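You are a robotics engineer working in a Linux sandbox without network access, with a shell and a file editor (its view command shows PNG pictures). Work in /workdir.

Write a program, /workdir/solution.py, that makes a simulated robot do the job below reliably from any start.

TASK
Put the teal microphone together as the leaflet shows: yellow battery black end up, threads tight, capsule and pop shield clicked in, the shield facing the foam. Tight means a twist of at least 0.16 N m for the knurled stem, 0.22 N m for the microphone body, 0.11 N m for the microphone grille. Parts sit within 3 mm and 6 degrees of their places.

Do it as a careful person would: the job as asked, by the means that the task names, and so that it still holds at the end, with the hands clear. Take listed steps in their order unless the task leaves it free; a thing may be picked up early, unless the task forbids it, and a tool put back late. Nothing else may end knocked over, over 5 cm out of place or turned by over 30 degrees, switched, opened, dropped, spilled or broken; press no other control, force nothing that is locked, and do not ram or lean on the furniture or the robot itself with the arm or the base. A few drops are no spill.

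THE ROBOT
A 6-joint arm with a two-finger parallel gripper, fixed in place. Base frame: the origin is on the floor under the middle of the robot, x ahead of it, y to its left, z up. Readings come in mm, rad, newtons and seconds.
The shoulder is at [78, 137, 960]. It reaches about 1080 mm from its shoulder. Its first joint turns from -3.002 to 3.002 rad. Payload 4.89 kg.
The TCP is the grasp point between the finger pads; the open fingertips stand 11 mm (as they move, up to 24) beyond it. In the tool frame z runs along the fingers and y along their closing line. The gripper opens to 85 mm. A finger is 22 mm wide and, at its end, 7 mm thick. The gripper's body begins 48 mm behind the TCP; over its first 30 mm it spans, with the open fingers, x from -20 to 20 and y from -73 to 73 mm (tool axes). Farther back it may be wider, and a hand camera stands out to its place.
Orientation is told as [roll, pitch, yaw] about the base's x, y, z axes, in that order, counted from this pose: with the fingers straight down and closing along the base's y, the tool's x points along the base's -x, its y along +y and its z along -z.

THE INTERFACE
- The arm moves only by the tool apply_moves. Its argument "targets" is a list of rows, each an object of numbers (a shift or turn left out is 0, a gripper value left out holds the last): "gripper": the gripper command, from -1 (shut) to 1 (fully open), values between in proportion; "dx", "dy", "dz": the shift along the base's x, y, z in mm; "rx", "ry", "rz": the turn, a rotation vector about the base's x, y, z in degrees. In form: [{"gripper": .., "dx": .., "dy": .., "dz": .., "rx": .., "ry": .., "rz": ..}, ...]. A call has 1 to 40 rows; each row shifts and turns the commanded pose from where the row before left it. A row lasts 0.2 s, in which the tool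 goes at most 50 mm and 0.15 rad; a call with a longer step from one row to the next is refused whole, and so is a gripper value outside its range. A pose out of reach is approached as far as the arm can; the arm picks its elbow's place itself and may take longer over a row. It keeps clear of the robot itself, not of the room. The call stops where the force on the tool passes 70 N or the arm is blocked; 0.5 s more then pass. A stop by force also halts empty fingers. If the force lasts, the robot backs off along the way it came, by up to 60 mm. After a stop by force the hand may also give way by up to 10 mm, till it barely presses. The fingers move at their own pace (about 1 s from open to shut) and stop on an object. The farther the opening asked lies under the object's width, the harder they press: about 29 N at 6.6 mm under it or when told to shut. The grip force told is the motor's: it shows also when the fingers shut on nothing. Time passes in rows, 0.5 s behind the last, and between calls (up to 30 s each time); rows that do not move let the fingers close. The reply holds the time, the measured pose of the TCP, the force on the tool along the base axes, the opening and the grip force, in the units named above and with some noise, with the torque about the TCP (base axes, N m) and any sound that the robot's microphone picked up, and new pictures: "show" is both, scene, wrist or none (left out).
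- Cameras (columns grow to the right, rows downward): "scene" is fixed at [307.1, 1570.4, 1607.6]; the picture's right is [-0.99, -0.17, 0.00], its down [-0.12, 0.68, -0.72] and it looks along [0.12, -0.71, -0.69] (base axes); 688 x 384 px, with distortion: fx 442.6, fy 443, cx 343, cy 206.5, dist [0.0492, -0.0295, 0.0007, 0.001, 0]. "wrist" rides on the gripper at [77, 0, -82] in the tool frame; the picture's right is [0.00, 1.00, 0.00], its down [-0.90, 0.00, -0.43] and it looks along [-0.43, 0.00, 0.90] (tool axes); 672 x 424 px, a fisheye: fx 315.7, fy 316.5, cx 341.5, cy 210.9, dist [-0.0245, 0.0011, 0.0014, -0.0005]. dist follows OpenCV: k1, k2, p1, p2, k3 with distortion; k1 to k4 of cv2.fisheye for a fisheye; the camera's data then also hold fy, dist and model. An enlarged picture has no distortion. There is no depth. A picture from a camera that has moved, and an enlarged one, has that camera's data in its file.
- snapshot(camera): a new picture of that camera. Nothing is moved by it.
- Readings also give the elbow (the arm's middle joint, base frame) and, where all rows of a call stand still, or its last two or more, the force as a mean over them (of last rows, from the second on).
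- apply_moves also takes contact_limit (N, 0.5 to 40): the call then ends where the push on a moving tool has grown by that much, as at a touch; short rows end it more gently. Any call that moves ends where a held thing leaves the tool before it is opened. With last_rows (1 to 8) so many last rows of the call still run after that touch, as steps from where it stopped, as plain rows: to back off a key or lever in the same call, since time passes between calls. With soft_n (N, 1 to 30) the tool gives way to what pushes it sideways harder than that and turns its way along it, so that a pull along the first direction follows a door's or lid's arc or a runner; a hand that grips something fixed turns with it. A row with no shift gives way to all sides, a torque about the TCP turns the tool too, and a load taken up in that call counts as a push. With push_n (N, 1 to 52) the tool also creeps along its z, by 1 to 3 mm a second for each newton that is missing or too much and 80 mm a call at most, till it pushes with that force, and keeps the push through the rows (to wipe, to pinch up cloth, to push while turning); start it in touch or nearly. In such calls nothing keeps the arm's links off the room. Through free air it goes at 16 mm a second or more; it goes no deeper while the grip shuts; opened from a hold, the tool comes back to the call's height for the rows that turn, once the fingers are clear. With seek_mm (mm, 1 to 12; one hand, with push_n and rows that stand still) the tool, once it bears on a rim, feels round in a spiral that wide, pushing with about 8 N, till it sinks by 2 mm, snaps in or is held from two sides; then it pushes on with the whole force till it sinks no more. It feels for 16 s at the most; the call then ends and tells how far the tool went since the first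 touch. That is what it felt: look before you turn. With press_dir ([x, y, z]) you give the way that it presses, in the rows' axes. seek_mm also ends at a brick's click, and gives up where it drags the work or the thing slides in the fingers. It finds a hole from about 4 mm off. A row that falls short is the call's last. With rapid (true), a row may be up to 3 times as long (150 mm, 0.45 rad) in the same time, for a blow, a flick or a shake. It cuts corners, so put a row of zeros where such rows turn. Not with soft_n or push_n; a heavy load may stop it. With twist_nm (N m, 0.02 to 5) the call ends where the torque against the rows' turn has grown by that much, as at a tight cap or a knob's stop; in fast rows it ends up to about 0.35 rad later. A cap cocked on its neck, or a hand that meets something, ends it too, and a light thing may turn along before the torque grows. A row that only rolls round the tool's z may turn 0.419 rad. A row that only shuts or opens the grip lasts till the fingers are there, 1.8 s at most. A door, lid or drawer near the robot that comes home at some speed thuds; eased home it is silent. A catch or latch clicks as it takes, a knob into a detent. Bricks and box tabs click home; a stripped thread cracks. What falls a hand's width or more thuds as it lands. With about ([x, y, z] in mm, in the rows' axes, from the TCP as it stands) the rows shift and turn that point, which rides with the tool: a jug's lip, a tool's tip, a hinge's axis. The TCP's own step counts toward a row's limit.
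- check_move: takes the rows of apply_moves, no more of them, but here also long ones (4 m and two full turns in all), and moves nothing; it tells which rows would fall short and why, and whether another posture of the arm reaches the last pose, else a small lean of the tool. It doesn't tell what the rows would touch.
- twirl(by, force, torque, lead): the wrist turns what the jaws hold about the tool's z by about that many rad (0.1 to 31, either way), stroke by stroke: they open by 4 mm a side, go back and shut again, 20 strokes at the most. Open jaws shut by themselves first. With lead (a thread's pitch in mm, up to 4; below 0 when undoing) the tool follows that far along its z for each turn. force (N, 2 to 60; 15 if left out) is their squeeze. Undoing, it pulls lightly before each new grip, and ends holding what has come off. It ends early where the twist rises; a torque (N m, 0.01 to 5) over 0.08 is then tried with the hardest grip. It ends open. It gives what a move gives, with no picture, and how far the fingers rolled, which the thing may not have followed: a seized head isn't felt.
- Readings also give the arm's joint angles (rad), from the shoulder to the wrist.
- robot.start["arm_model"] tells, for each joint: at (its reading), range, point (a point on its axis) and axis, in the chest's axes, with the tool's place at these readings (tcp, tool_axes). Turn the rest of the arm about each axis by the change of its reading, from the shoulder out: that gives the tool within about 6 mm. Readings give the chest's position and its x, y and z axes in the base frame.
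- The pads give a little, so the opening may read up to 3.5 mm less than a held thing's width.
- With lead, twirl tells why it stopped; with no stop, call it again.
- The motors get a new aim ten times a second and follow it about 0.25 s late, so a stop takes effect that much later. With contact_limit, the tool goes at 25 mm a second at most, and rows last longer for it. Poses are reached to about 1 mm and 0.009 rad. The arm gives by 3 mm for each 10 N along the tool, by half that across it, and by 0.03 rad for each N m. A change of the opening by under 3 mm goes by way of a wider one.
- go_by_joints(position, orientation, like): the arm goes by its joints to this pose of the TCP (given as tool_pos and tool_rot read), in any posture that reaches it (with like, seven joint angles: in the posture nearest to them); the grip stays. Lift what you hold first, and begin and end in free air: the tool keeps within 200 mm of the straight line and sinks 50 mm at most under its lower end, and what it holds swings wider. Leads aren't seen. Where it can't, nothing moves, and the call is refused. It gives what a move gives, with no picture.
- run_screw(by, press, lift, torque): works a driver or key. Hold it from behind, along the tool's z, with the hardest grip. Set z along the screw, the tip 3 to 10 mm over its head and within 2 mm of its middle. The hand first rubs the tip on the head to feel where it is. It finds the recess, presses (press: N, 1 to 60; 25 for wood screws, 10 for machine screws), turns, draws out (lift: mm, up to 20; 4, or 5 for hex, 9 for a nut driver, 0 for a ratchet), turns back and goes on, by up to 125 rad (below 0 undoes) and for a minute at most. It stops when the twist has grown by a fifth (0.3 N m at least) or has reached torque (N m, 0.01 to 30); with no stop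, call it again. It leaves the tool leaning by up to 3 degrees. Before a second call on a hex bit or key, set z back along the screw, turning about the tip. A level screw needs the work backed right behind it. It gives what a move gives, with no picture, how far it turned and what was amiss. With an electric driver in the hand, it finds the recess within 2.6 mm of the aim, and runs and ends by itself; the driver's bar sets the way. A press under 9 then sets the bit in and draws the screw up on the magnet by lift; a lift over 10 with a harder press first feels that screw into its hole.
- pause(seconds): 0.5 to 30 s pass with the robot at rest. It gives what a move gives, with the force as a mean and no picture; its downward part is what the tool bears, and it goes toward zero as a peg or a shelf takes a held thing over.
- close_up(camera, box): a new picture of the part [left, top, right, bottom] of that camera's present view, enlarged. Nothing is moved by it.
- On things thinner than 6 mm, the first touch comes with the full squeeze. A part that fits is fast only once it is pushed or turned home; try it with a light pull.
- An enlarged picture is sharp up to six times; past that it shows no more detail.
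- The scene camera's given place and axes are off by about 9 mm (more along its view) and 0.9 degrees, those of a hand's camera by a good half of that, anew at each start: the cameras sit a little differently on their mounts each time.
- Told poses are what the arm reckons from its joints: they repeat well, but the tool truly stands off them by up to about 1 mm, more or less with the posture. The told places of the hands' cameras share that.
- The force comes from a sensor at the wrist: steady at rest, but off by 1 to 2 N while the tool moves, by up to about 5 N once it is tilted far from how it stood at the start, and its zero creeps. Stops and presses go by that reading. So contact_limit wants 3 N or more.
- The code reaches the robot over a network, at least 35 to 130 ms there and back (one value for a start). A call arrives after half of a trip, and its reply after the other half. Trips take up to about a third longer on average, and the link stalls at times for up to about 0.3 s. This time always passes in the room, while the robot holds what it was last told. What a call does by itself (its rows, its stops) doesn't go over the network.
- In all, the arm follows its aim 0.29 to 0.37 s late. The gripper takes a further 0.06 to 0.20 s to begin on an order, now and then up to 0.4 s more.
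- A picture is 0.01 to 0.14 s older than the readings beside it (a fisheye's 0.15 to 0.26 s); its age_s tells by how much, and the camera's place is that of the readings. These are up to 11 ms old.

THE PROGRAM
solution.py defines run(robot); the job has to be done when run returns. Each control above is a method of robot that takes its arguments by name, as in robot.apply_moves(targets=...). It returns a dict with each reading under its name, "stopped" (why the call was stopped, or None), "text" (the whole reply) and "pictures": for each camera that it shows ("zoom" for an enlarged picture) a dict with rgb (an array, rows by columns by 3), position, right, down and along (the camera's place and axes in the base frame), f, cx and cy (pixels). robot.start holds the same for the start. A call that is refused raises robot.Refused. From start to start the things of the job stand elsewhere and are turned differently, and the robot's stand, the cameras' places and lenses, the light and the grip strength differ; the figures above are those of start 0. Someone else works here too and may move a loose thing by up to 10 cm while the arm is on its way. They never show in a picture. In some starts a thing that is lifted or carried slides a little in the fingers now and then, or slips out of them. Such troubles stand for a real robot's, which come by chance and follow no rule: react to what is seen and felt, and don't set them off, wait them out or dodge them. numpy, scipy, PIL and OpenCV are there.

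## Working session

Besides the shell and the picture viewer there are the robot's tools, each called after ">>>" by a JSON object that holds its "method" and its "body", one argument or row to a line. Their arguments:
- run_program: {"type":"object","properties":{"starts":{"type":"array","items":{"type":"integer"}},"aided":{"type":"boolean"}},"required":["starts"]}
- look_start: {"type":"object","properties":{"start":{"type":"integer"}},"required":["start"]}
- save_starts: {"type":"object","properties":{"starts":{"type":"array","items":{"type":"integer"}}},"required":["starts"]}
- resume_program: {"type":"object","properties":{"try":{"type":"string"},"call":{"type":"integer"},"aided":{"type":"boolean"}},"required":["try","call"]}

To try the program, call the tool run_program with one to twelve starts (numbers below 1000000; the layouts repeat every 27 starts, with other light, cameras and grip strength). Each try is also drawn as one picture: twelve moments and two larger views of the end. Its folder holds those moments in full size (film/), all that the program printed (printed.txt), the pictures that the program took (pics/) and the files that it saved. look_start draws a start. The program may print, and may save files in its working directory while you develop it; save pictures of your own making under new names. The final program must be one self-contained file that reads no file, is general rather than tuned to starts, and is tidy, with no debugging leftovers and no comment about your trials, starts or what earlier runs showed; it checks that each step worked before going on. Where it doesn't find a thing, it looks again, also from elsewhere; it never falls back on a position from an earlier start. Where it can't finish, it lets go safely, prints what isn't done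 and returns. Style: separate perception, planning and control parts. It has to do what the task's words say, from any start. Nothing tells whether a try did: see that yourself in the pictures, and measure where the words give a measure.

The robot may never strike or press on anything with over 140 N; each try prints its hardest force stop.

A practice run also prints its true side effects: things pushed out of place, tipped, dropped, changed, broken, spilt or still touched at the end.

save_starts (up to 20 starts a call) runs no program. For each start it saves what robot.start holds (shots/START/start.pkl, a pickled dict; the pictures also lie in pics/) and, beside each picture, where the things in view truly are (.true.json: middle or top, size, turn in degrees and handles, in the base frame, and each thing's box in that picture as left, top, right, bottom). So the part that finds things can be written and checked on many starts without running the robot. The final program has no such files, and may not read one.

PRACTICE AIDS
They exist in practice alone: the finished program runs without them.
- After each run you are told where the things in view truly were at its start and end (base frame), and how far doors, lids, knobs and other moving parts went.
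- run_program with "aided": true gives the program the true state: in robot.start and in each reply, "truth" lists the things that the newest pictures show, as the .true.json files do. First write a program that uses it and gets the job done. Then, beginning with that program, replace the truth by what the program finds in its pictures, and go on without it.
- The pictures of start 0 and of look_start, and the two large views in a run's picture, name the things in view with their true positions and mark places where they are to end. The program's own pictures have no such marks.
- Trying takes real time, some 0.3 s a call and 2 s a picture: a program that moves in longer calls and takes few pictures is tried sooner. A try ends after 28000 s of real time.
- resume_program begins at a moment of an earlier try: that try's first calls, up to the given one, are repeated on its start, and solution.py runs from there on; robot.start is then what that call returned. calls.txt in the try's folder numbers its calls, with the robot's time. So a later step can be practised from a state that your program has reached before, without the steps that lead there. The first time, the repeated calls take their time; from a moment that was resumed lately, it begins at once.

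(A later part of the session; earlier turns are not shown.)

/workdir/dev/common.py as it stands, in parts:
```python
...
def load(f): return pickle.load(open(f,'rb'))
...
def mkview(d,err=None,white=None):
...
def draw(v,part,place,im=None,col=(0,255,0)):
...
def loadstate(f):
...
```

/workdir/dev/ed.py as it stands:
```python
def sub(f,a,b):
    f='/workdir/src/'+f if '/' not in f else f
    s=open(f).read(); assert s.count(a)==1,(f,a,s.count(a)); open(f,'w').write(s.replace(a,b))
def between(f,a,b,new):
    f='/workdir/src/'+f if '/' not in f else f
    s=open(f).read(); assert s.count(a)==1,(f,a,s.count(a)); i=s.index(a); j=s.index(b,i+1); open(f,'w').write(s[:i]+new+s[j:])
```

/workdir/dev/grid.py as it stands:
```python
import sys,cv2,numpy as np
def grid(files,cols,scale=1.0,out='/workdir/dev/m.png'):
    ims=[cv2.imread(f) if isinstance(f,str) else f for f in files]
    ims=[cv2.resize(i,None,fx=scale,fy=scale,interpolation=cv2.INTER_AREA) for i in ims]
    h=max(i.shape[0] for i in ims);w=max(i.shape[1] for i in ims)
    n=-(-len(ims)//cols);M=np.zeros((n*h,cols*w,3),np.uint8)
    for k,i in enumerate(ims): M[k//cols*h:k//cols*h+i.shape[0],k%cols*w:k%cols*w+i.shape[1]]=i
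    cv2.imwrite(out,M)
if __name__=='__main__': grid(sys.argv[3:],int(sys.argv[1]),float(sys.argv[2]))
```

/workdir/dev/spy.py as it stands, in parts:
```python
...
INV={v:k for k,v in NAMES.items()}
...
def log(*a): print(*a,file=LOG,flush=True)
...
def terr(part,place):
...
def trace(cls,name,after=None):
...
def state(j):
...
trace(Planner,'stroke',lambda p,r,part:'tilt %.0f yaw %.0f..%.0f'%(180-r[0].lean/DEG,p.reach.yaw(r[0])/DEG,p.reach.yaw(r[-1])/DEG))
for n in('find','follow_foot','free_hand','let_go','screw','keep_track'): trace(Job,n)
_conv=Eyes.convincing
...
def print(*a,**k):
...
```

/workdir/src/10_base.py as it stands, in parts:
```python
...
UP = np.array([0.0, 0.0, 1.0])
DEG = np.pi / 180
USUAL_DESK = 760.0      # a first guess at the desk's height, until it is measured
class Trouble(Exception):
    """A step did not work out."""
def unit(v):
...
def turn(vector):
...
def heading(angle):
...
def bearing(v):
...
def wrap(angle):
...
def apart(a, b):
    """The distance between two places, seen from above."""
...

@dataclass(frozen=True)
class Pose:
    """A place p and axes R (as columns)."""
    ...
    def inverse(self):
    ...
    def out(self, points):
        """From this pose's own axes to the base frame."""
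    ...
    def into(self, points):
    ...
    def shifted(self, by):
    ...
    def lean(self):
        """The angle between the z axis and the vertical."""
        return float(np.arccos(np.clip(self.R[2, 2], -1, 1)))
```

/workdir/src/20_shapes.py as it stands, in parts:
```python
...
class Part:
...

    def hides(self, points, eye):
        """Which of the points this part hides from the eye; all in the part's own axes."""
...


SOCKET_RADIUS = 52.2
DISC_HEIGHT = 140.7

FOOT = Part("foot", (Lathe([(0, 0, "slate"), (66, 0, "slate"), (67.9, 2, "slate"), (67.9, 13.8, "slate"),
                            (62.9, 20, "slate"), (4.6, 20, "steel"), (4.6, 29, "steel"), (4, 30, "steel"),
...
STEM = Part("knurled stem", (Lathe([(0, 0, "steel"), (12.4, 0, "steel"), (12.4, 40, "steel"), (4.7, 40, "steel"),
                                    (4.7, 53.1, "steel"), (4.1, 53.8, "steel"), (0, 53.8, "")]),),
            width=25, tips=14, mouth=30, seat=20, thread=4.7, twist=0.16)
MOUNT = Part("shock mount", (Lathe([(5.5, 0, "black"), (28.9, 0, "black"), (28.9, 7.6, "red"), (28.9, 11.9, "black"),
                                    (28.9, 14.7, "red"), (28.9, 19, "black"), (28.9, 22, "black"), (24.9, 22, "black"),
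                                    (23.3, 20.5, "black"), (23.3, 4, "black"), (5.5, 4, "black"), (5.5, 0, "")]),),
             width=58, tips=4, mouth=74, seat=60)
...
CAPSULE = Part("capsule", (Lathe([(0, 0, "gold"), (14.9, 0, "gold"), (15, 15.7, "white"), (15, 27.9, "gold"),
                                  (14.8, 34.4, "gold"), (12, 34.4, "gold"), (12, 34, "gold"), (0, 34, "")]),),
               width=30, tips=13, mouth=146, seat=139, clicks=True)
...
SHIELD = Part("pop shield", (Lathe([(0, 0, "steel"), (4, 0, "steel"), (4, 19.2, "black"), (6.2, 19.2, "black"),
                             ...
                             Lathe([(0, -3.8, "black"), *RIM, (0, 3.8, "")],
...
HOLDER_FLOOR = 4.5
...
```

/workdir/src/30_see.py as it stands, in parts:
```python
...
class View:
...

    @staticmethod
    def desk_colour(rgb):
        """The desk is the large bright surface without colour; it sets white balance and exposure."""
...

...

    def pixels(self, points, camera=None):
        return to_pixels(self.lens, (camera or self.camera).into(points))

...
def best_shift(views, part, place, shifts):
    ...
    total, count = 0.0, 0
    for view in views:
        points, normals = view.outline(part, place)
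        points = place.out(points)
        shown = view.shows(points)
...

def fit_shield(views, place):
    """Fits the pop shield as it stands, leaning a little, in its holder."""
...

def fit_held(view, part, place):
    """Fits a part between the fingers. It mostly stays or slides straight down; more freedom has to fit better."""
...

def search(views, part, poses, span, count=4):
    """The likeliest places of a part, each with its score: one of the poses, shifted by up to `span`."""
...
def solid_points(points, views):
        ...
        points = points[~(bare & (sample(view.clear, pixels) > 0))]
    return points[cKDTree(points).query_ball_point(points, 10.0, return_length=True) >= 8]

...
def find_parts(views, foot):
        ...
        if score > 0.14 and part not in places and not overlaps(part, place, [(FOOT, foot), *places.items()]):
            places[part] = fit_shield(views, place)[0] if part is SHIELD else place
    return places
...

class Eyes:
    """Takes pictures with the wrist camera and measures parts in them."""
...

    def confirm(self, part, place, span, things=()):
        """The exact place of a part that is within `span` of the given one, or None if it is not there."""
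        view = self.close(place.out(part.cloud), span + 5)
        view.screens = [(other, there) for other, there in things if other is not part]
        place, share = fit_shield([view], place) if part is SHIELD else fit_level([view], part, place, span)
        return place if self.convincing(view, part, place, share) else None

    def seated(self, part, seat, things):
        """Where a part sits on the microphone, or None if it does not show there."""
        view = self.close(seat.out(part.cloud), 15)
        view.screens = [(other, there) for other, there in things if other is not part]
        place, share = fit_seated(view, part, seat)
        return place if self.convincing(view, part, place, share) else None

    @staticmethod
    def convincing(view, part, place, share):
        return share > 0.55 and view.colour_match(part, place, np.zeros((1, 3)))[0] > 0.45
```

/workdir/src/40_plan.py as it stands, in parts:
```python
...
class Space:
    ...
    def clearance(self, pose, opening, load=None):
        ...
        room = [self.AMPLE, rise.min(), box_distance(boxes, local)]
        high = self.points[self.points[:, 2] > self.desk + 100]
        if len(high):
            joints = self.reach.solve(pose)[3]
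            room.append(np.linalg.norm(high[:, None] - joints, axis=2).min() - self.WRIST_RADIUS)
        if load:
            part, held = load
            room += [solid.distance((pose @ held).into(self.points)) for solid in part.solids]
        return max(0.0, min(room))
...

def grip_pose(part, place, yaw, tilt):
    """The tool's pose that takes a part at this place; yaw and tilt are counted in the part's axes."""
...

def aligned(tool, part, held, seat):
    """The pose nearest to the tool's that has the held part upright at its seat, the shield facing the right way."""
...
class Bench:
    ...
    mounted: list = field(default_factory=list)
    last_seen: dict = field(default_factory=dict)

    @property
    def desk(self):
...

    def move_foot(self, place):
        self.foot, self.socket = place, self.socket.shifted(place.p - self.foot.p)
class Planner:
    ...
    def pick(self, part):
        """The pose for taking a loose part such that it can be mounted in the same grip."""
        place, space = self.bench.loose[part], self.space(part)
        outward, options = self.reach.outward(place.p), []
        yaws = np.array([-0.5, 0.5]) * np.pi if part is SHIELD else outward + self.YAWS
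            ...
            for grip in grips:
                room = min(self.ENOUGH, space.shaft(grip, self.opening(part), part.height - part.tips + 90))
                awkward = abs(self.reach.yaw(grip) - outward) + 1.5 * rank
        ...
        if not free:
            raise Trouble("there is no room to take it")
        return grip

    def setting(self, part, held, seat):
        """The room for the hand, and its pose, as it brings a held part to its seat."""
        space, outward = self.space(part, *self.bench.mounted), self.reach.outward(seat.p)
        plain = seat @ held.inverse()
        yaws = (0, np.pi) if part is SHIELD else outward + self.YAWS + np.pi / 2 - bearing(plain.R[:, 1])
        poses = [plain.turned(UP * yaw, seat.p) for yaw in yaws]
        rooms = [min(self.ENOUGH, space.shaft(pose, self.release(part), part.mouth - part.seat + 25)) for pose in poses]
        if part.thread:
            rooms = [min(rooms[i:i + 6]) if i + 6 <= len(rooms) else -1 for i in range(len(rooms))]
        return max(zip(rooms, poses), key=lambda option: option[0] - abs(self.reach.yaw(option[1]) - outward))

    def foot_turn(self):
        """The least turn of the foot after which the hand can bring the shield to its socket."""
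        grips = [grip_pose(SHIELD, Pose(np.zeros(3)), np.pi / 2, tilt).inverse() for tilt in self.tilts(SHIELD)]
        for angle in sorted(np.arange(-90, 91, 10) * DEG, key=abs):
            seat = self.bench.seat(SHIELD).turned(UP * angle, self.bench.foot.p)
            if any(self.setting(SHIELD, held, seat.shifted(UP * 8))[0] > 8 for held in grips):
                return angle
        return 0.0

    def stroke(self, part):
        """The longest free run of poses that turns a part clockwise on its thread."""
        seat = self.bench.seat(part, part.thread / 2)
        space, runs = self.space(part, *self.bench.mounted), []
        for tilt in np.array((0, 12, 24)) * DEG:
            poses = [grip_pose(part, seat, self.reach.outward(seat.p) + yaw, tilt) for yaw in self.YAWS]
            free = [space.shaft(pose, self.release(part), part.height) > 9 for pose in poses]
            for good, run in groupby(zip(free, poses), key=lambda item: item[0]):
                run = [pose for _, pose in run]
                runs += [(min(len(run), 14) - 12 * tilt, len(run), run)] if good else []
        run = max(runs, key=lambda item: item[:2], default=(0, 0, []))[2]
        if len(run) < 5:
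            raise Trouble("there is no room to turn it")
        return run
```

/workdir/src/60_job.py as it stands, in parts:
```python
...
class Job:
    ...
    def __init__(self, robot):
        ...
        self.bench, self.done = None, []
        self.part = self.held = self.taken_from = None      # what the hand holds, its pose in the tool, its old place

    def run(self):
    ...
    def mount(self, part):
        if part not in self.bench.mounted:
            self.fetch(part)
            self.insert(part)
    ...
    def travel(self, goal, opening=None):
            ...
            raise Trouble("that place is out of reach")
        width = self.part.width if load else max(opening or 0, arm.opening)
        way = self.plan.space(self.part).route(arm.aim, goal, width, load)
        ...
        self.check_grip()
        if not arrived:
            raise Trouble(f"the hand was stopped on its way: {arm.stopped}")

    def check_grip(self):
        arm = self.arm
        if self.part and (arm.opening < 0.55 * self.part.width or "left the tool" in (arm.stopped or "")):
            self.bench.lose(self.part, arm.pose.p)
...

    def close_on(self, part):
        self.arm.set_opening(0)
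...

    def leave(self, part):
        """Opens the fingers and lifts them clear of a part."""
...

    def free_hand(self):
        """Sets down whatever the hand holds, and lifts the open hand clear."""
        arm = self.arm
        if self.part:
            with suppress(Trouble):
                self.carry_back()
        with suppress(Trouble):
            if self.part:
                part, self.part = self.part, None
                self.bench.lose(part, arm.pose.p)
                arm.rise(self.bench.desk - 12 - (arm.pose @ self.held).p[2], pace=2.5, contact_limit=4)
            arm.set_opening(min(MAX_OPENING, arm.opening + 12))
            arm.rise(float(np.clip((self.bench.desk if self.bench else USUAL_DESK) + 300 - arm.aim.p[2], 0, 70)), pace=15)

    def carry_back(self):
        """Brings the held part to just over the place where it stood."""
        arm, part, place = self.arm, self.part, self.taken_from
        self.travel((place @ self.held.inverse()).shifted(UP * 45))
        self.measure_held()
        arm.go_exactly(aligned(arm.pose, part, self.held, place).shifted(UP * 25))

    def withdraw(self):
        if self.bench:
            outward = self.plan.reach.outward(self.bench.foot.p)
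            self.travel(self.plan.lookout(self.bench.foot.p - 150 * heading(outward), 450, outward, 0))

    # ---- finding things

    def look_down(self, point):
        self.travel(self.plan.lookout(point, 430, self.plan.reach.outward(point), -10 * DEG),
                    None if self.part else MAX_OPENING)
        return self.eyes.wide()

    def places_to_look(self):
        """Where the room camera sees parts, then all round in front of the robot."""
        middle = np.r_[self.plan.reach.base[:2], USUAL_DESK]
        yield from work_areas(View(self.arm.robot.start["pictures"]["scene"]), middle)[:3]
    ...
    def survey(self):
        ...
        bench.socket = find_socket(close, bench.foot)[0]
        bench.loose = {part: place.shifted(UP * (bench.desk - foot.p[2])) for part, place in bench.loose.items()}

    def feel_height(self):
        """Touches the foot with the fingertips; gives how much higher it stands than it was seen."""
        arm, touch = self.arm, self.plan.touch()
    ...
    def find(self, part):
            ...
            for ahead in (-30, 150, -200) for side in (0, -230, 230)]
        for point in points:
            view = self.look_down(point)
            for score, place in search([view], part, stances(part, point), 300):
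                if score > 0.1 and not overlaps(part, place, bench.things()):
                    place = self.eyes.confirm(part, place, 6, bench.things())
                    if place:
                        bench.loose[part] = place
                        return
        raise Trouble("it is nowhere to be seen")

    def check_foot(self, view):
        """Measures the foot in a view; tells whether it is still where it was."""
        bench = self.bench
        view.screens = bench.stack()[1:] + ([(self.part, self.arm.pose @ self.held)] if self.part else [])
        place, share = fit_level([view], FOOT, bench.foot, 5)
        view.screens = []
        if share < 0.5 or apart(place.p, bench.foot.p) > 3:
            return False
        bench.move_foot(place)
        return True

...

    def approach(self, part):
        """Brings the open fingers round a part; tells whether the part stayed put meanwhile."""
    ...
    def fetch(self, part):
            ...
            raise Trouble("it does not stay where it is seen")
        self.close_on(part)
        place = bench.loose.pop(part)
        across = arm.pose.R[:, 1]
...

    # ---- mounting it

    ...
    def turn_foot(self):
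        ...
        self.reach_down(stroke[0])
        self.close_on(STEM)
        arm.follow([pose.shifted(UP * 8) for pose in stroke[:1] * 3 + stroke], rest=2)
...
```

View /tmp/a.png

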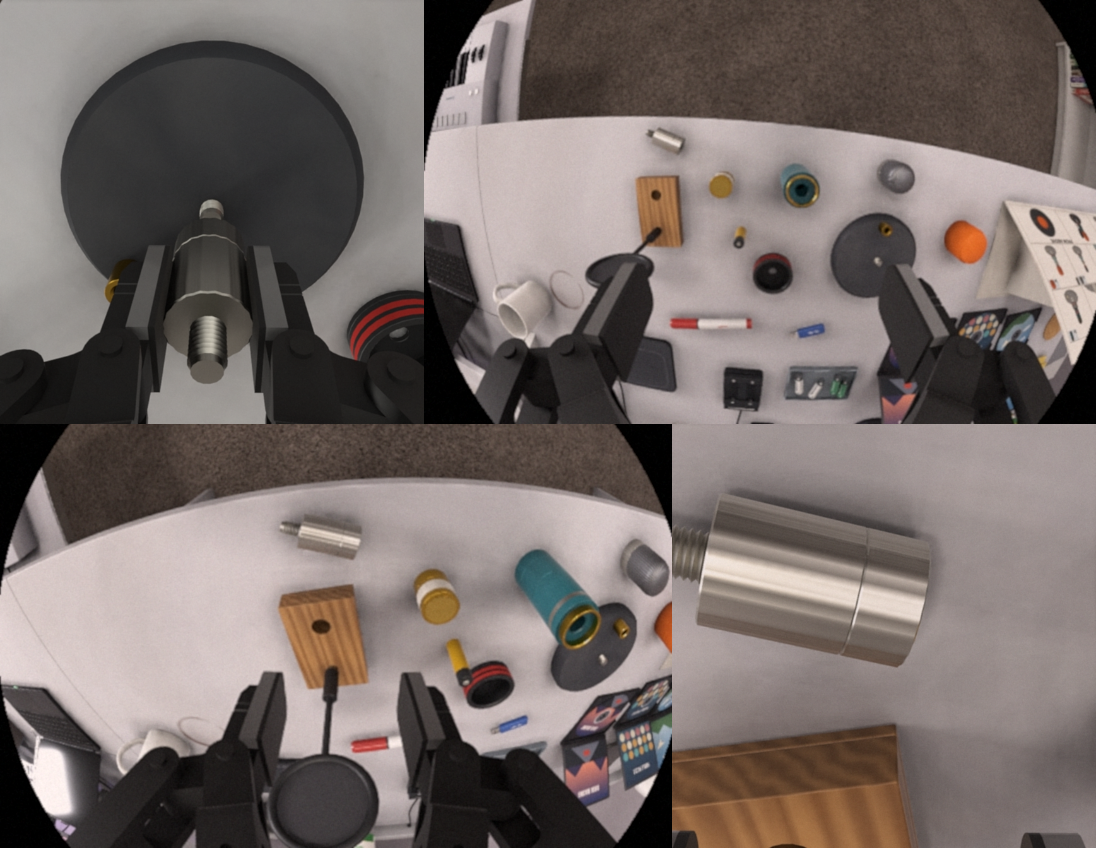

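```bash
cd /workdir; cp -r src /workdir/dev/src_013; cat > /tmp/e1.py <<'E'
exec(open('/workdir/dev/ed.py').read())
# ---------- base / shapes
sub('10_base.py','''        return float(np.arccos(np.clip(self.R[2, 2], -1, 1)))
''','''        return float(np.arccos(np.clip(self.R[2, 2], -1, 1)))

    @property
    def upright(self):
        return self.R[2, 2] > 0.7

    @property
    def lying(self):
        return abs(self.R[2, 2]) <= 0.7
''')
sub('20_shapes.py','''    def hides(self, points, eye):''','''    def resting(self, point, axes):
        """The pose with these axes that has the part on the desk, with its middle over a point of the desk."""
        place = Pose(point - axes @ self.middle, axes)
        return place.shifted(UP * (point[2] - place.out(self.cloud)[:, 2].min()))

    def hides(self, points, eye):''')
# ---------- perception
sub('30_see.py','''    def pixels(self, points, camera=None):''','''    def bare(self, points):
        """Which of the points show as the plain top of the desk."""
        pixels = self.pixels(points)
        busy = cv2.dilate(np.linalg.norm(self.slopes, axis=2), np.ones((5, 5)))
        return (sample(busy, pixels) < self.floor) & (self.likeness(pixels, "desk") > 0.7) & (sample(self.clear, pixels) > 0)

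    def pixels(self, points, camera=None):''')
between('30_see.py','def fit_shield(','def fit_held(','''def hub(part, place):
    """The point of a part that shows best whichever way the part is turned."""
    return place.out(UP * DISC_HEIGHT if part is SHIELD else part.middle)


def fit_loose(views, part, place, span, swing=12 * DEG):
    """Fits a part on the desk within `span` of the given place; where its heading shows, also within `swing` of that."""
    if part is not SHIELD and not place.lying:
        return fit_level(views, part, place, span)
    pivot, tries = hub(part, place), []
    for yaw in np.arange(-swing, swing + DEG, 3 * DEG):
        turned = place.turned(UP * yaw, pivot)
        shift, support = best_shift(views, part, turned, grid(EAST, NORTH, span, 1))
        tries.append((support, turned.shifted(shift)))
    sway = 0.015 if place.lying else 0.04
    return fit_pose(views, part, max(tries, key=lambda item: item[0])[1], [3 * EAST, 3 * NORTH, UP],
                    [sway * EAST, sway * NORTH, 0.05 * UP], pivot, (5, 3, 2, 1, 0.7))


''')
sub('30_see.py','''def search(views,''','''def sprawls(part, point):
    """The ways in which a part may lie on its side at this point of the desk."""
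    return [part.resting(point, turn(UP * yaw) @ turn(NORTH * 90 * DEG)) for yaw in np.arange(0, 360, 20) * DEG]


def headstands(part, point):
    """The ways in which a squat part with a flat top may stand upside down at this point of the desk."""
    return [part.resting(point, turn(NORTH * np.pi))] if part in (MOUNT, CAPSULE) else []


def search(views,''')
between('30_see.py','''    for view in views:
        pixels = view.pixels(points)
        busy''','    return points[cKDTree(points).query_ball','''    for view in views:
        points = points[~view.bare(points)]
''')
sub('30_see.py','places[part] = fit_shield(views, place)[0] if part is SHIELD else place','places[part] = fit_loose(views, part, place, 6)[0] if part is SHIELD else place')
sub('30_see.py','''class Eyes:''','''def free_ground(view, middle, part, place):
    """Points all over the desk round `middle`: those that are bare or under the given part, and the rest."""
    points = middle + grid(EAST, NORTH, 420, 6)
    free = view.bare(points) | (sample(np.float32(view.cover([(part, place)])), view.pixels(points)) > 0)
    return points[free], points[~free]


class Eyes:''')
between('30_see.py','    def confirm(self','    def seated(','''    def confirm(self, part, place, span, things=()):
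        """The exact place of a part that is within `span` of the given one, or None if it is not there."""
        view = self.close(place.out(part.cloud), span + 5)
        view.screens = [(other, there) for other, there in things if other is not part]
        place, share = fit_loose([view], part, place, span)
        return place if self.convincing(view, part, place, share) else None

    def examine(self, part, guess, things):
        """The places, each with its merit, that bear out a rough guess; a lying part may point any way."""
        guesses = [guess, guess.turned(UP * np.pi, hub(part, guess))] if guess.lying else [guess]
        view = self.close(np.vstack([place.out(part.cloud) for place in guesses]), 12)
        view.screens = [(other, there) for other, there in things if other is not part]
        fits = [fit_loose([view], part, place, 7, (90 if guess.lying else 12) * DEG) for place in guesses]
        return [(share + view.colour_match(part, place, np.zeros((1, 3)))[0] / 2, place)
                for place, share in fits if share > 0.65 and self.convincing(view, part, place, share)]

''')
sub('30_see.py','''        return share > 0.55 and view.colour_match(part, place, np.zeros((1, 3)))[0] > 0.45''',
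'''        """Whether a fit is real. Bright metal mirrors what is near it, so good edges make up for poor colours."""
        return share > 0.55 and view.colour_match(part, place, np.zeros((1, 3)))[0] > (0.15 if share > 0.75 else 0.45)''')
# ---------- planning
between('40_plan.py','        high = self.points[','        if load:','''        joints = self.reach.solve(pose)[3]
        high = self.points[self.points[:, 2] > joints[:, 2].min() - self.WRIST_RADIUS - self.AMPLE]
        room.append(np.linalg.norm(high[:, None] - joints, axis=2).min(initial=joints[:, 2].min() - self.desk)
                    - self.WRIST_RADIUS)
''')
between('40_plan.py','def grip_pose(','@dataclass\nclass Bench','''def pad_reach(tilt):
    """How far the lowest corner of a tilted finger is below the middle of its pad."""
    return 11 * abs(np.sin(tilt)) + 12 * np.cos(tilt)


def grip_pose(part, place, yaw, tilt):
    """The tool's pose that takes a part at this place; yaw and tilt are counted in the part's axes."""
    axes = tool_axes(yaw, tilt)
    return place @ Pose(UP * (part.tips + pad_reach(tilt)) - axes[:, 2] * (fingertip(part.width) - 12), axes)


def aligned(tool, part, held, seat):
    """The pose nearest to the tool's that has the held part at its seat, the shield facing the right way."""
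    place = tool @ held
    if part is SHIELD:
        spin = min((Rotation.from_matrix(seat.R @ turn(UP * flip) @ place.R.T).as_rotvec() for flip in (0, np.pi)),
                   key=np.linalg.norm)
    else:
        spin = unit(np.cross(place.axis, seat.axis)) * np.arccos(np.clip(place.axis @ seat.axis, -1, 1))
    return tool.turned(spin, place.p).shifted(seat.p - place.p)


@dataclass(frozen=True)
class Grip:
    """How a part is taken: the tool's pose, the part's width between the fingers, and their opening on the way."""
    pose: Pose
    width: float
    opening: float


''')
sub('40_plan.py','''    last_seen: dict = field(default_factory=dict)
''','''    last_seen: dict = field(default_factory=dict)
    homes: dict = field(default_factory=dict)       # where each part last stood upright
''')
sub('40_plan.py','''    def move_foot(self, place):''','''    def found(self, part, place):
        self.loose[part] = place
        self.others = self.others[cKDTree(place.out(part.cloud)).query(self.others)[0] > 10]

    def move_foot(self, place):''')
between('40_plan.py','''    @staticmethod
    def opening(part):''','''    @staticmethod
    def release''','')
sub('40_plan.py','''        """The pose for taking a loose part such that it can be mounted in the same grip."""
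        place, space = self.bench.loose[part], self.space(part)
''','''        """A grip on a standing part in which it can also be mounted."""
        place, space, opening = self.bench.loose[part], self.space(part), part.width + 18
''')
sub('40_plan.py','space.shaft(grip, self.opening(part), part.height','space.shaft(grip, opening, part.height')
sub('40_plan.py','''            raise Trouble("there is no room to take it")
        return grip
''','''            raise Trouble("there is no room to take it")
        return Grip(grip, part.width, opening)

    def fallen_grips(self, part, place, tipping, least):
        """The grips on a fallen part that leave `least` mm of room, the roomiest first.

        For tipping the hand leans far over toward the part's top, so that it can follow through a quarter turn.
        """
        space, top = self.space(part), bearing(place.axis)
        waist, width = (NECK_HEIGHT, NECK_WIDTH) if part is SHIELD else (max(19.0, 0.62 * part.height), part.width)
        if tipping:
            yaws = [top] if place.lying else self.reach.outward(place.p) + self.YAWS[::3]
            ways = product([(waist, width, yaw) for yaw in yaws], (-55, -50, -60, -45))
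        else:
            sides = [(along, width, top + yaw) for along in (waist, 0.6 * waist, 1.3 * waist) for yaw in (0, np.pi)]
            ends = [(part.height / 2, part.height, top + yaw) for yaw in (-np.pi / 2, np.pi / 2) if part.height < 70]
            ways = product(sides + ends, (0, 18, -18))
        options = []
        for rank, (((along, width, yaw), tilt), gap) in enumerate(product(ways, (18, 9))):
            axes, pad = tool_axes(yaw, tilt * DEG), place.out(UP * along)
            pad[2] = max(pad[2], self.bench.desk + 1.5 + pad_reach(tilt * DEG))
            pose = Pose(pad - axes[:, 2] * (fingertip(width) - 12), axes)
            room = space.shaft(pose, width + gap, 2 * part.radius + 60)
            if room >= least:
                options.append((min(room, 11.0) + 0.3 * gap - 0.02 * rank, Grip(pose, width, width + gap)))
        return [grip for _, grip in sorted(options, key=lambda option: -option[0])]

    def spots(self, part, free, taken):
        """Points of the desk, near to where parts have stood, that have the most free ground round them."""
        near = free[cKDTree([home.p for home in self.bench.homes.values()]).query(free)[0] < 60]
        merit = np.minimum(cKDTree(taken).query(near)[0], part.radius + 35)
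        merit -= 0.03 * np.linalg.norm(near - self.bench.loose[part].p, axis=1)
        chosen = []
        for point in near[np.argsort(-merit)]:
            if all(apart(point, other) > 35 for other in chosen):
                chosen.append(point)
        return chosen[:12]

    def landings(self, part, grip, tipping, free, taken):
        """Places with room where a fallen part can be put down in this grip; the shield stands only in its holder."""
        place, space, taken_tree = self.bench.loose[part], self.space(part), cKDTree(taken[:, :2])
        held = grip.pose.inverse() @ place
        tipped = turn(-grip.pose.R[:, 1] * 90 * DEG * tipping) @ place.R
        in_holder = tipping and part is SHIELD
        spots = [self.bench.homes[part].out(UP * 9) - UP * 9] if in_holder else self.spots(part, free, taken)
        for least, spot, yaw in product((12, 4), spots, sorted(self.YAWS[::2], key=abs)):
            axes = turn(UP * (self.reach.outward(spot) + yaw + np.pi / 2 - bearing(grip.pose.R[:, 1]))) @ tipped
            if tipping and place.lying:
                axes = turn(UP * bearing(axes[:, 0]))
            goal = Pose(spot, axes) if in_holder else part.resting(spot, axes)
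            if in_holder or taken_tree.query(goal.out(part.cloud)[:, :2])[0].min() > 8:
                pose = goal @ held.inverse()
                if min(space.shaft(pose.shifted(back * backward(pose)), grip.width + 12, 120)
                       for back in (0, 35 * in_holder)) >= least:
                    yield goal

    def righting(self, part, free, taken):
        """A grip on a fallen part and a place for it: a quarter turn more upright, or else where that can be done next."""
        place = self.bench.loose[part]
        for grip in self.fallen_grips(part, place, True, 4)[:6]:
            for goal in self.landings(part, grip, True, free, taken):
                return grip, goal
        for grip in self.fallen_grips(part, place, False, 1)[:4] if place.lying else ():
            for goal in self.landings(part, grip, False, free, taken):
                if self.fallen_grips(part, goal, True, 9):
                    return grip, goal
        raise Trouble("there is no room to stand it up")
''')
sub('40_plan.py','''def aligned(tool,''','''def backward(tool):
    """The level direction from the fingertips of a tilted hand toward its wrist."""
    return -heading(bearing(tool.axis))


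def aligned(tool,''')
sub('20_shapes.py','DISC_HEIGHT = 140.7\n','DISC_HEIGHT = 140.7\nNECK_HEIGHT, NECK_WIDTH = 68.0, 5.0\n')
# ---------- job
sub('60_job.py','''        self.part = self.held = self.taken_from = None      # what the hand holds, its pose in the tool, its old place
''','''        self.part = self.held = self.width = None       # what the hand holds, its pose in the tool, its width there
        self.rest = None                                # where it is put down if it is not mounted
''')
sub('60_job.py','''        if part not in self.bench.mounted:
            self.fetch(part)''','''        if part not in self.bench.mounted and not self.fell_in_place(part):
            self.fetch(part)''')
sub('60_job.py','width = self.part.width if load else','width = self.width if load else')
sub('60_job.py','''        if not arrived:
            raise Trouble(f"the hand was stopped on its way: {arm.stopped}")
''','''        if not arrived or np.linalg.norm(arm.pose.p - goal.p) > 15:
            arm.aim = arm.pose
            raise Trouble(f"the hand did not get there: {arm.stopped}")
''')
sub('60_job.py','arm.opening < 0.55 * self.part.width or','arm.opening < 0.45 * self.width or')
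between('60_job.py','    def close_on(self','    def leave(','''    def close_on(self, width):
        self.arm.set_opening(0)
        if not -4 < self.arm.opening - width < 3:
            raise Trouble("the fingers did not close on it")

''')
sub('60_job.py','''        self.close_on(part)
        for step''','''        self.close_on(part.width)
        for step''')
sub('60_job.py','self.close_on(STEM)','self.close_on(STEM.width)')
between('60_job.py','    def free_hand(self','    def withdraw(','''    def free_hand(self):
        """Puts down whatever the hand holds, and lifts the open hand clear."""
        arm = self.arm
        if self.part:
            with suppress(Trouble):
                self.carry_to_rest()
        with suppress(Trouble):
            if self.part:
                self.put_down()
            else:
                arm.set_opening(min(MAX_OPENING, arm.opening + 12))
            arm.rise(float(np.clip((self.bench.desk if self.bench else USUAL_DESK) + 300 - arm.aim.p[2], 0, 70)),
                     pace=15, rest=2)

    def carry_to_rest(self):
        """Brings the held part to just over the place where it is to be put down."""
        arm, part = self.arm, self.part
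        self.travel((self.rest @ self.held.inverse()).shifted(UP * 45))
        self.measure_held()
        pose = aligned(arm.pose, part, self.held, self.rest)
        arm.go_exactly(pose.shifted(UP * 28))
        arm.go_exactly(pose.shifted(UP * (22 if part is SHIELD else 8)), pace=4, contact_limit=4)

    def put_down(self):
        """Lowers the held part till it bears on the desk, the shield in its holder, and lets go of it."""
        arm, part, place = self.arm, self.part, self.arm.pose @ self.held
        in_holder, self.part = part is SHIELD and place.upright, None
        self.bench.lose(part, place.out(part.middle))
        arm.rise(self.bench.desk - 12 - place.out(part.cloud)[:, 2].min(), pace=1.2, contact_limit=3.5)
        if in_holder and self.height_held() > HOLDER_FLOOR + 7:
            arm.press(5, seek_mm=4)
        arm.set_opening(min(MAX_OPENING, arm.opening + 12))
        if in_holder and self.width == NECK_WIDTH:
            arm.go(arm.aim.shifted(35 * backward(arm.aim)), pace=8)

''')
sub('60_job.py','''for part, place in bench.loose.items()}

''','''for part, place in bench.loose.items()}
        bench.homes = dict(bench.loose)

''')
between('60_job.py','''        for point in points:
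            view = self.look_down(point)
            for score, place in search([view], part, stances''','    def check_foot','''        for point in points:
            view, found = self.look_down(point), []
            for poses in filter(None, (stances(part, point), sprawls(part, point), headstands(part, point))):
                for score, guess in search([view], part, poses, 240, 3):
                    if score > 0.1 and not overlaps(part, guess, bench.things()):
                        found += self.eyes.examine(part, guess, bench.things())
            if found:
                return bench.found(part, max(found, key=lambda item: item[0] + 0.1 * item[1].upright)[1])
        raise Trouble("it is nowhere to be seen")

    def fell_in_place(self, part):
        """Whether a part that was lost right over the microphone shows on it."""
        bench = self.bench
        if part in bench.loose or apart(bench.last_seen.get(part, np.inf * UP + np.inf), bench.seat(part).p) > 40:
            return False
        if self.eyes.seated(part, bench.seat(part), bench.stack()):
            bench.mounted.append(part)
        return part in bench.mounted

''')
between('60_job.py','    def approach(self','    # ---- mounting it','''    def approach(self, part, grip):
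        """Brings the open fingers round a part; tells whether the part stayed put meanwhile."""
        arm, bench = self.arm, self.bench
        before, pose = bench.loose[part], grip.pose
        near = UP * (before.out(part.cloud)[:, 2].max() - pose.p[2] + fingertip(grip.width) + 22)
        self.travel(pose.shifted(near + UP * 60), grip.opening)
        self.keep_track()
        if bench.loose[part] is not before:
            return False
        if self.plan.space(part).shaft(pose, grip.opening, 90) < 0.5:
            raise Trouble("something has been put in the way")
        arm.go(pose.shifted(near), rest=4)
        if not self.stays(part, 10, 7):
            return False
        pose = grip.following(before, bench.loose[part])
        arm.go(pose.shifted(near), rest=1)
        self.reach_down(pose)
        if part is SHIELD or self.stays(part, 4, 2.5):
            return True
        arm.go(pose.shifted(near))
        return False

    def take(self, part, grip):
        """Lifts a part; tells whether it was there to be taken."""
        arm, bench = self.arm, self.bench
        if not self.approach(part, grip):
            arm.wait(2)
            bench.lose(part, bench.loose[part].out(part.middle))
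            return False
        self.close_on(grip.width)
        place, across = bench.loose.pop(part), arm.pose.R[:, 1]
        gripped = place.out(UP * (part.tips if place.upright else NECK_HEIGHT if part is SHIELD else part.height / 2))
        centred = place.shifted(across * ((arm.pose.p - gripped) @ across))
        self.part, self.held, self.width, self.rest = part, arm.pose.inverse() @ centred, grip.width, place
        if place.upright:
            bench.homes[part] = place
        arm.go(arm.aim.shifted(20 * (place.axis if place.upright else UP)), pace=7)
        self.check_grip()
        arm.rise(25)
        self.check_grip()
        return True

    def set_right(self, part):
        """Stands a fallen part up again, or takes the first step toward that."""
        place = self.bench.loose[part]
        middle = np.r_[place.out(part.middle)[:2], self.bench.desk]
        grip, goal = self.plan.righting(part, *free_ground(self.look_down(middle), middle, part, place))
        if self.take(part, grip):
            self.rest = goal
            self.free_hand()

    def fetch(self, part):
        for _ in range(8):
            if part not in self.bench.loose:
                self.find(part)
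            if not self.bench.loose[part].upright:
                self.set_right(part)
            elif self.take(part, self.plan.pick(part)):
                return
        raise Trouble("it does not stay where it is seen")

''')
sub('40_plan.py','''    opening: float

''','''    opening: float

    def following(self, before, after):
        """The tool's pose once the part is found at a slightly other place; a fallen part keeps to the desk."""
        if before.upright:
            return after @ before.inverse() @ self.pose
        point = before.into(self.pose.p) * UP
        spin = wrap(bearing(after.axis) - bearing(before.axis)) if before.lying else 0.0
        return self.pose.turned(UP * spin, before.out(point)).shifted((after.out(point) - before.out(point)) * [1, 1, 0])

''')
sub('60_job.py','''        if part in bench.loose or apart(bench.last_seen.get(part, np.inf * UP + np.inf), bench.seat(part).p) > 40:
            return False
        if self.eyes.seated(part, bench.seat(part), bench.stack()):
            bench.mounted.append(part)
''','''        if part not in bench.loose and part in bench.last_seen and apart(bench.last_seen[part], bench.seat(part).p) < 40:
            if self.eyes.seated(part, bench.seat(part), bench.stack()):
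                bench.mounted.append(part)
''')
E
python3 /tmp/e1.py && grep -n "fit_shield\|taken_from\|plan.opening\|\.opening(part" src/* dev/spy.py dev/*.py | head
```

```text
dev/spy.py:63:trace(Planner,'pick',lambda p,r,part:'tilt %.0f yaw %.0f room %.0f'%(180-r.lean/DEG,p.reach.yaw(r)/DEG,p.space(part).shaft(r,p.opening(part),100)))
dev/mk_held.py:8:        P=tplace(n,part); P=fit_shield([mkview(n,err,w)],P)[0] if part is SHIELD else fit_level([mkview(n,err,w)],part,Pose(np.r_[P.p[:2],fp[2]]),3)[0]
dev/spy.py:63:trace(Planner,'pick',lambda p,r,part:'tilt %.0f yaw %.0f room %.0f'%(180-r.lean/DEG,p.reach.yaw(r)/DEG,p.space(part).shaft(r,p.opening(part),100)))
dev/t_sh2.py:7:    p,sh=fit_shield(V,c[0][1]); print(sid(f),[round(x[0],2) for x in c],e(c[0][1],t),e(p,t),round(sh,2),round(t1))
dev/t_sh2.py:11:        if tag in('hover','near'): p,sh=fit_shield([v]+V,p); held=None
```

```bash
cd /workdir; cat > dev/t_fall.py <<'E'
exec(open('/workdir/dev/common.py').read())
R='/workdir/runs/013_start11/'
s,pl=loadstate(R+'state_stem.pkl'); b=pl.bench; b.homes=dict(b.loose); b.lose(STEM,np.array([573,609,0.]))
d=load(R+'p062.pkl'); v=mkview(d,Pose(*d['err']),d['white'])
pt=b.last_seen[STEM]; print(d['truth']['knurled stem'])
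for name,poses in (('up',stances(STEM,pt)),('lying',sprawls(STEM,pt))):
    t=time.time(); m=search([v],STEM,poses,240,3); print(name,round(time.time()-t,1),[(round(sc,2),p.out(STEM.middle).round(),round(bearing(p.axis)/DEG),overlaps(STEM,p,b.things())) for sc,p in m])
g=m[0][1]
d2=load(R+'p063.pkl'); 
for f in sorted(glob.glob(R+'p06[34].pkl')):
    d2=load(f); v2=mkview(d2,Pose(*d2['err']),d2['white'])
    for gg in (g,g.turned(UP*np.pi,hub(STEM,g))):
        t=time.time(); p,sh=fit_loose([v2],STEM,gg,7,90*DEG); print(f[-8:],p.out(STEM.middle).round(1),round(bearing(p.axis)/DEG,1),round(sh,2),v2.colour_match(STEM,p,np.zeros((1,3))).round(2),round(time.time()-t,1))
        if sh>.7: place=p
b.found(STEM,place)
mid=np.r_[place.out(STEM.middle)[:2],b.desk]
free,taken=free_ground(v,mid,STEM,place)
im=draw(v,STEM,place)
for u in v.pixels(free): cv2.circle(im,tuple(np.int32(u)),0,(0,200,0),-1)
for u in v.pixels(np.array(pl.spots(STEM,free,taken))): cv2.circle(im,tuple(np.int32(u)),3,(0,0,255),-1)
cv2.imwrite('/tmp/a.png',cv2.resize(im,None,fx=1.5,fy=1.5))
for yaw in range(0,360,30):
    b.loose[STEM]=place.turned(UP*yaw*DEG,place.out(STEM.middle)); t=time.time()
    try:
        grip,goal=pl.righting(STEM,free,taken); tool=goal@b.loose[STEM].inverse()@grip.pose
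        way=pl.space(STEM).route(grip.pose.shifted(UP*45),tool.shifted(UP*45),grip.width,(STEM,grip.pose.inverse()@b.loose[STEM]))
        print(yaw,'top %.0f'%(wrap(bearing(b.loose[STEM].axis)-pl.reach.outward(mid))/DEG),'tilt %.0f w %.0f/%.0f'%(180-grip.pose.lean/DEG,grip.width,grip.opening),'goal',goal.p.round(),'lean %.0f tool %.0f yaw %.0f'%(goal.lean/DEG,180-tool.lean/DEG,(pl.reach.yaw(tool)-pl.reach.outward(mid))/DEG),len(way),round(time.time()-t,1))
    except Trouble as e: print(yaw,e,round(time.time()-t,1))
E
OMP_NUM_THREADS=1 python3 dev/t_fall.py
```

```text
{'name': 'knurled stem', 'centre': [638.0, 466.0, 773.0], 'size': [25.0, 25.0, 54.0], 'yaw': -154.0, 'tilt': 90, 'foot_top_z': [756.0, 789.0]}
up 0.8 [(0.28, array([425., 694., 787.]), 0, True), (0.22, array([619., 488., 787.]), 0, False), (0.21, array([636., 454., 787.]), 0, False)]
lying 17.9 [(0.51, array([637., 465., 772.]), -60, False), (0.29, array([403., 693., 772.]), 40, False), (0.28, array([429., 713., 772.]), 40, True)]
p063.pkl [638.3 465.7 770.9] -64.4 0.92 [0.97] 0.3
p063.pkl [638.5 467.2 771.6] 116.5 0.54 [0.97] 0.3
p064.pkl [638.2 465.6 771. ] -64.4 0.93 [0.95] 0.3
p064.pkl [638.1 467.7 772.1] 116.8 0.58 [0.96] 0.3
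0 top -103 tilt 55 w 25/43 goal [608. 508. 760.] lean 0 tool 36 yaw 4 26 0.2
30 top -73 tilt 45 w 25/43 goal [608. 508. 760.] lean 0 tool 46 yaw 4 22 0.2
60 top -43 tilt 0 w 25/43 goal [606. 534. 772.] lean 91 tool 0 yaw -124 12 0.7
90 top -13 tilt 0 w 25/43 goal [606. 534. 772.] lean 91 tool 0 yaw -124 15 0.5
120 top 17 tilt 0 w 25/43 goal [606. 534. 772.] lean 91 tool 0 yaw -124 19 0.7
150 top 47 tilt 0 w 25/43 goal [606. 534. 772.] lean 91 tool 0 yaw -124 23 0.7
180 top 77 tilt 0 w 25/43 goal [606. 534. 772.] lean 91 tool 0 yaw -124 27 0.8
210 top 107 tilt 45 w 25/43 goal [608. 508. 760.] lean 0 tool 46 yaw 4 26 0.2
240 top 137 tilt 55 w 25/43 goal [608. 508. 760.] lean 0 tool 36 yaw 4 29 0.2
270 top 167 tilt 0 w 25/43 goal [608. 535. 772.] lean 91 tool 0 yaw 52 10 0.4
300 top -163 tilt 55 w 25/43 goal [608. 508. 760.] lean 0 tool 36 yaw 4 34 0.2
330 top -133 tilt 55 w 25/43 goal [608. 508. 760.] lean 0 tool 36 yaw 4 30 0.2
```

View /tmp/a.png

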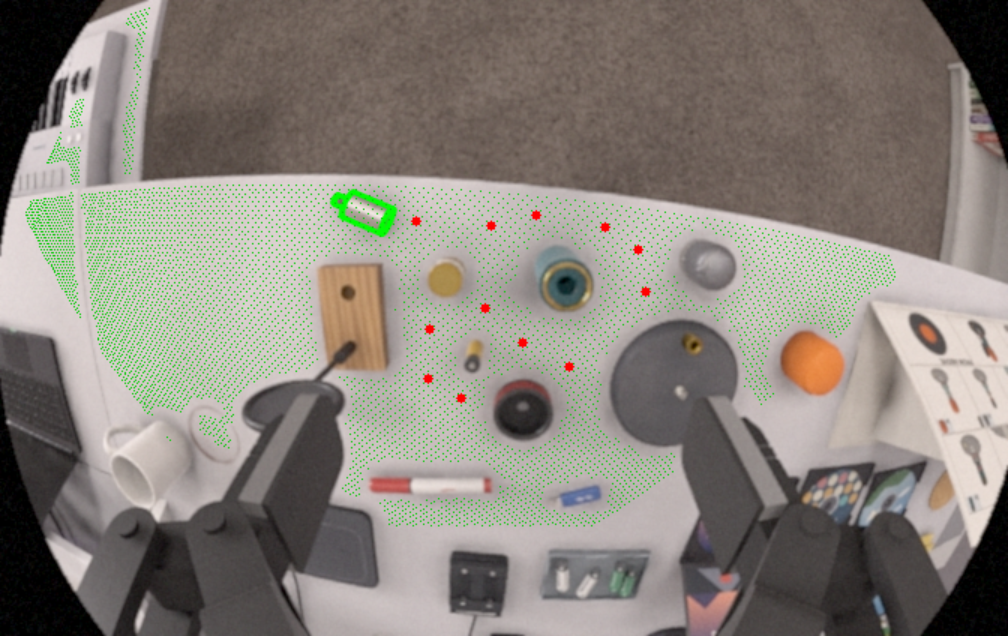

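```bash
cd /workdir; cat > /tmp/e2.py <<'E'
exec(open('/workdir/dev/ed.py').read())
between('30_see.py','def free_ground(','class Eyes:','''def free_ground(view, part, place, anchors):
    """Points all round a fallen part: those under it or on the bare desk that runs up to the anchors, and the rest."""
    points = np.r_[place.p[:2], anchors[0][2]] + grid(EAST, NORTH, 420, 6)
    bare, side = view.bare(points), round(np.sqrt(len(points)))
    labels = cv2.connectedComponents(np.uint8(bare).reshape(side, side), connectivity=4)[1].ravel()
    free = bare & np.isin(labels, labels[cKDTree(anchors).query(points)[0] < 50])
    free |= sample(np.float32(view.cover([(part, place)])), view.pixels(points)) > 0
    return points[free], points[~free]


''')
between('40_plan.py','    def spots(self','        chosen = []','''    def spots(self, part, free, taken):
        """Points near a fallen part that have the most free ground round them."""
        merit = np.minimum(cKDTree(taken).query(free)[0], part.radius + 35)
        merit -= 0.08 * np.linalg.norm(free - self.bench.loose[part].p, axis=1)
''')
sub('40_plan.py','''        for point in near[np.argsort(-merit)]:
            if all(apart(point, other) > 35 for other in chosen):
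                chosen.append(point)
        return chosen[:12]''','''        for point in free[np.argsort(-merit)]:
            if len(chosen) < 16 and all(apart(point, other) > 35 for other in chosen):
                chosen.append(point)
        return chosen''')
between('60_job.py','''        place = self.bench.loose[part]
        middle = np.r_''','''        if self.take(part, grip):
            self.rest''','''        bench = self.bench
        view = self.look_down(np.r_[bench.loose[part].p[:2], bench.desk])
        anchors = [bench.foot.p] + [home.p for home in bench.homes.values()]
        grip, goal = self.plan.righting(part, *free_ground(view, part, bench.loose[part], anchors))
''')
sub('/workdir/dev/spy.py',"'tilt %.0f yaw %.0f room %.0f'%(180-r.lean/DEG,p.reach.yaw(r)/DEG,p.space(part).shaft(r,p.opening(part),100)))","'tilt %.0f yaw %.0f room %.0f'%(180-r.pose.lean/DEG,p.reach.yaw(r.pose)/DEG,p.space(part).shaft(r.pose,r.opening,100)))\n"
"trace(Planner,'righting',lambda p,r,part,*a:'tilt %.0f w %.0f/%.0f room %.0f goal %s lean %.0f'%(180-r[0].pose.lean/DEG,r[0].width,r[0].opening,p.space(part).shaft(r[0].pose,r[0].opening,100),r[1].p.round(),r[1].lean/DEG))\n"
"trace(Eyes,'examine',lambda e,r,part,g,*a:('guess %s %.0f'%(g.out(part.middle).round(),g.lean/DEG),[('%.2f %.0f'%(m,bearing(q.axis)/DEG),terr(part,q)) for m,q in r]))\n"
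"trace(Job,'find',lambda j,r,part:(terr(part,j.bench.loose[part]),SPY.T.get(INV[part])))")
sub('/workdir/dev/spy.py',"for n in('find','follow_foot',","for n in('put_down','follow_foot',")
sub('/workdir/dev/t_fall.py','free_ground(v,mid,STEM,place)','free_ground(v,STEM,place,[b.foot.p]+[h.p for h in b.homes.values()])')
E
python3 /tmp/e2.py; cat > dev/drop.py <<'E'

# ---- practice accidents
_take=Job.take; DROPPED=set(); RNG=None
def take(self,part,grip):
    global RNG
    ok=_take(self,part,grip); arm=self.arm
    if RNG is None: RNG=np.random.default_rng(int(abs(self.bench.foot.p[1])*10))
    if ok and part not in DROPPED and part in DROPS:
        DROPPED.add(part); a=RNG.choice([-1,1])*RNG.uniform(15,38)*DEG*(part is not SHIELD)*TILT; up=RNG.uniform(0,25)
        log('ACCIDENT',part.name,'tilt %.0f up %.0f'%(a/DEG,up))
        goal=arm.aim.shifted(UP*up)
        if abs(a)>0:
            opts=[goal.turned(heading(h)*a,(goal@self.held).out(part.middle)) for h in RNG.uniform(0,6.28,8)]
            goal=max(opts,key=lambda q:min(20,self.plan.space(part).clearance(q,self.width)))
        if part is SHIELD: goal=goal.shifted(50*unit((self.bench.foot.p-goal.p)*[1,1,0]))
        arm.go(goal,rest=2); arm.set_opening(arm.opening+(30 if part is SHIELD else 8)); arm.wait(1); arm.rise(60); arm.set_opening(0); self.check_grip()
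    return ok
Job.take=take
def _only(self):
    self.retry("looking round", self.survey)
    for part in DROPS:
        pickle.dump(state(self),open('state_%s.pkl'%part.name.split()[-1],'wb')); log('=====',part.name,'#%d t%.0f'%(SPY.n,SPY.clock))
        try:
            self.retry(part.name,self.fetch,part); place=self.rest; self.free_hand(); self.bench.loose[part]=place; log('RECOVERED',part.name)
        except Trouble: print('FAILED',part.name)
E
OMP_NUM_THREADS=1 python3 dev/t_fall.py | tail -12; (cat dev/drop.py; echo "DROPS=ORDER; TILT=1; Job.run=_only") > /tmp/d.py; dev/build.sh dev /tmp/d.py
```

```text
0 top -103 tilt 55 w 25/43 goal [717. 424. 760.] lean 0 tool 36 yaw -6 25 0.2
30 top -73 tilt 45 w 25/43 goal [717. 424. 760.] lean 0 tool 46 yaw -6 21 0.2
60 top -43 tilt 0 w 25/43 goal [694. 438. 772.] lean 91 tool 0 yaw -70 5 0.7
90 top -13 tilt 0 w 25/43 goal [694. 438. 772.] lean 91 tool 0 yaw -70 9 0.5
120 top 17 tilt 0 w 25/43 goal [694. 438. 772.] lean 91 tool 0 yaw -70 12 0.6
150 top 47 tilt 0 w 25/43 goal [694. 438. 772.] lean 91 tool 0 yaw -70 16 0.7
180 top 77 tilt 0 w 25/43 goal [694. 438. 772.] lean 91 tool 0 yaw -70 20 0.6
210 top 107 tilt 45 w 25/43 goal [717. 424. 760.] lean 0 tool 46 yaw -6 27 0.2
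240 top 137 tilt 55 w 25/43 goal [717. 424. 760.] lean 0 tool 36 yaw -6 31 0.2
270 top 167 tilt 0 w 25/43 goal [734. 444. 772.] lean 91 tool 0 yaw 10 4 0.3
300 top -163 tilt 55 w 25/43 goal [717. 424. 760.] lean 0 tool 36 yaw -6 32 0.2
330 top -133 tilt 55 w 25/43 goal [717. 424. 760.] lean 0 tool 36 yaw -6 29 0.2
1908 solution.py
```

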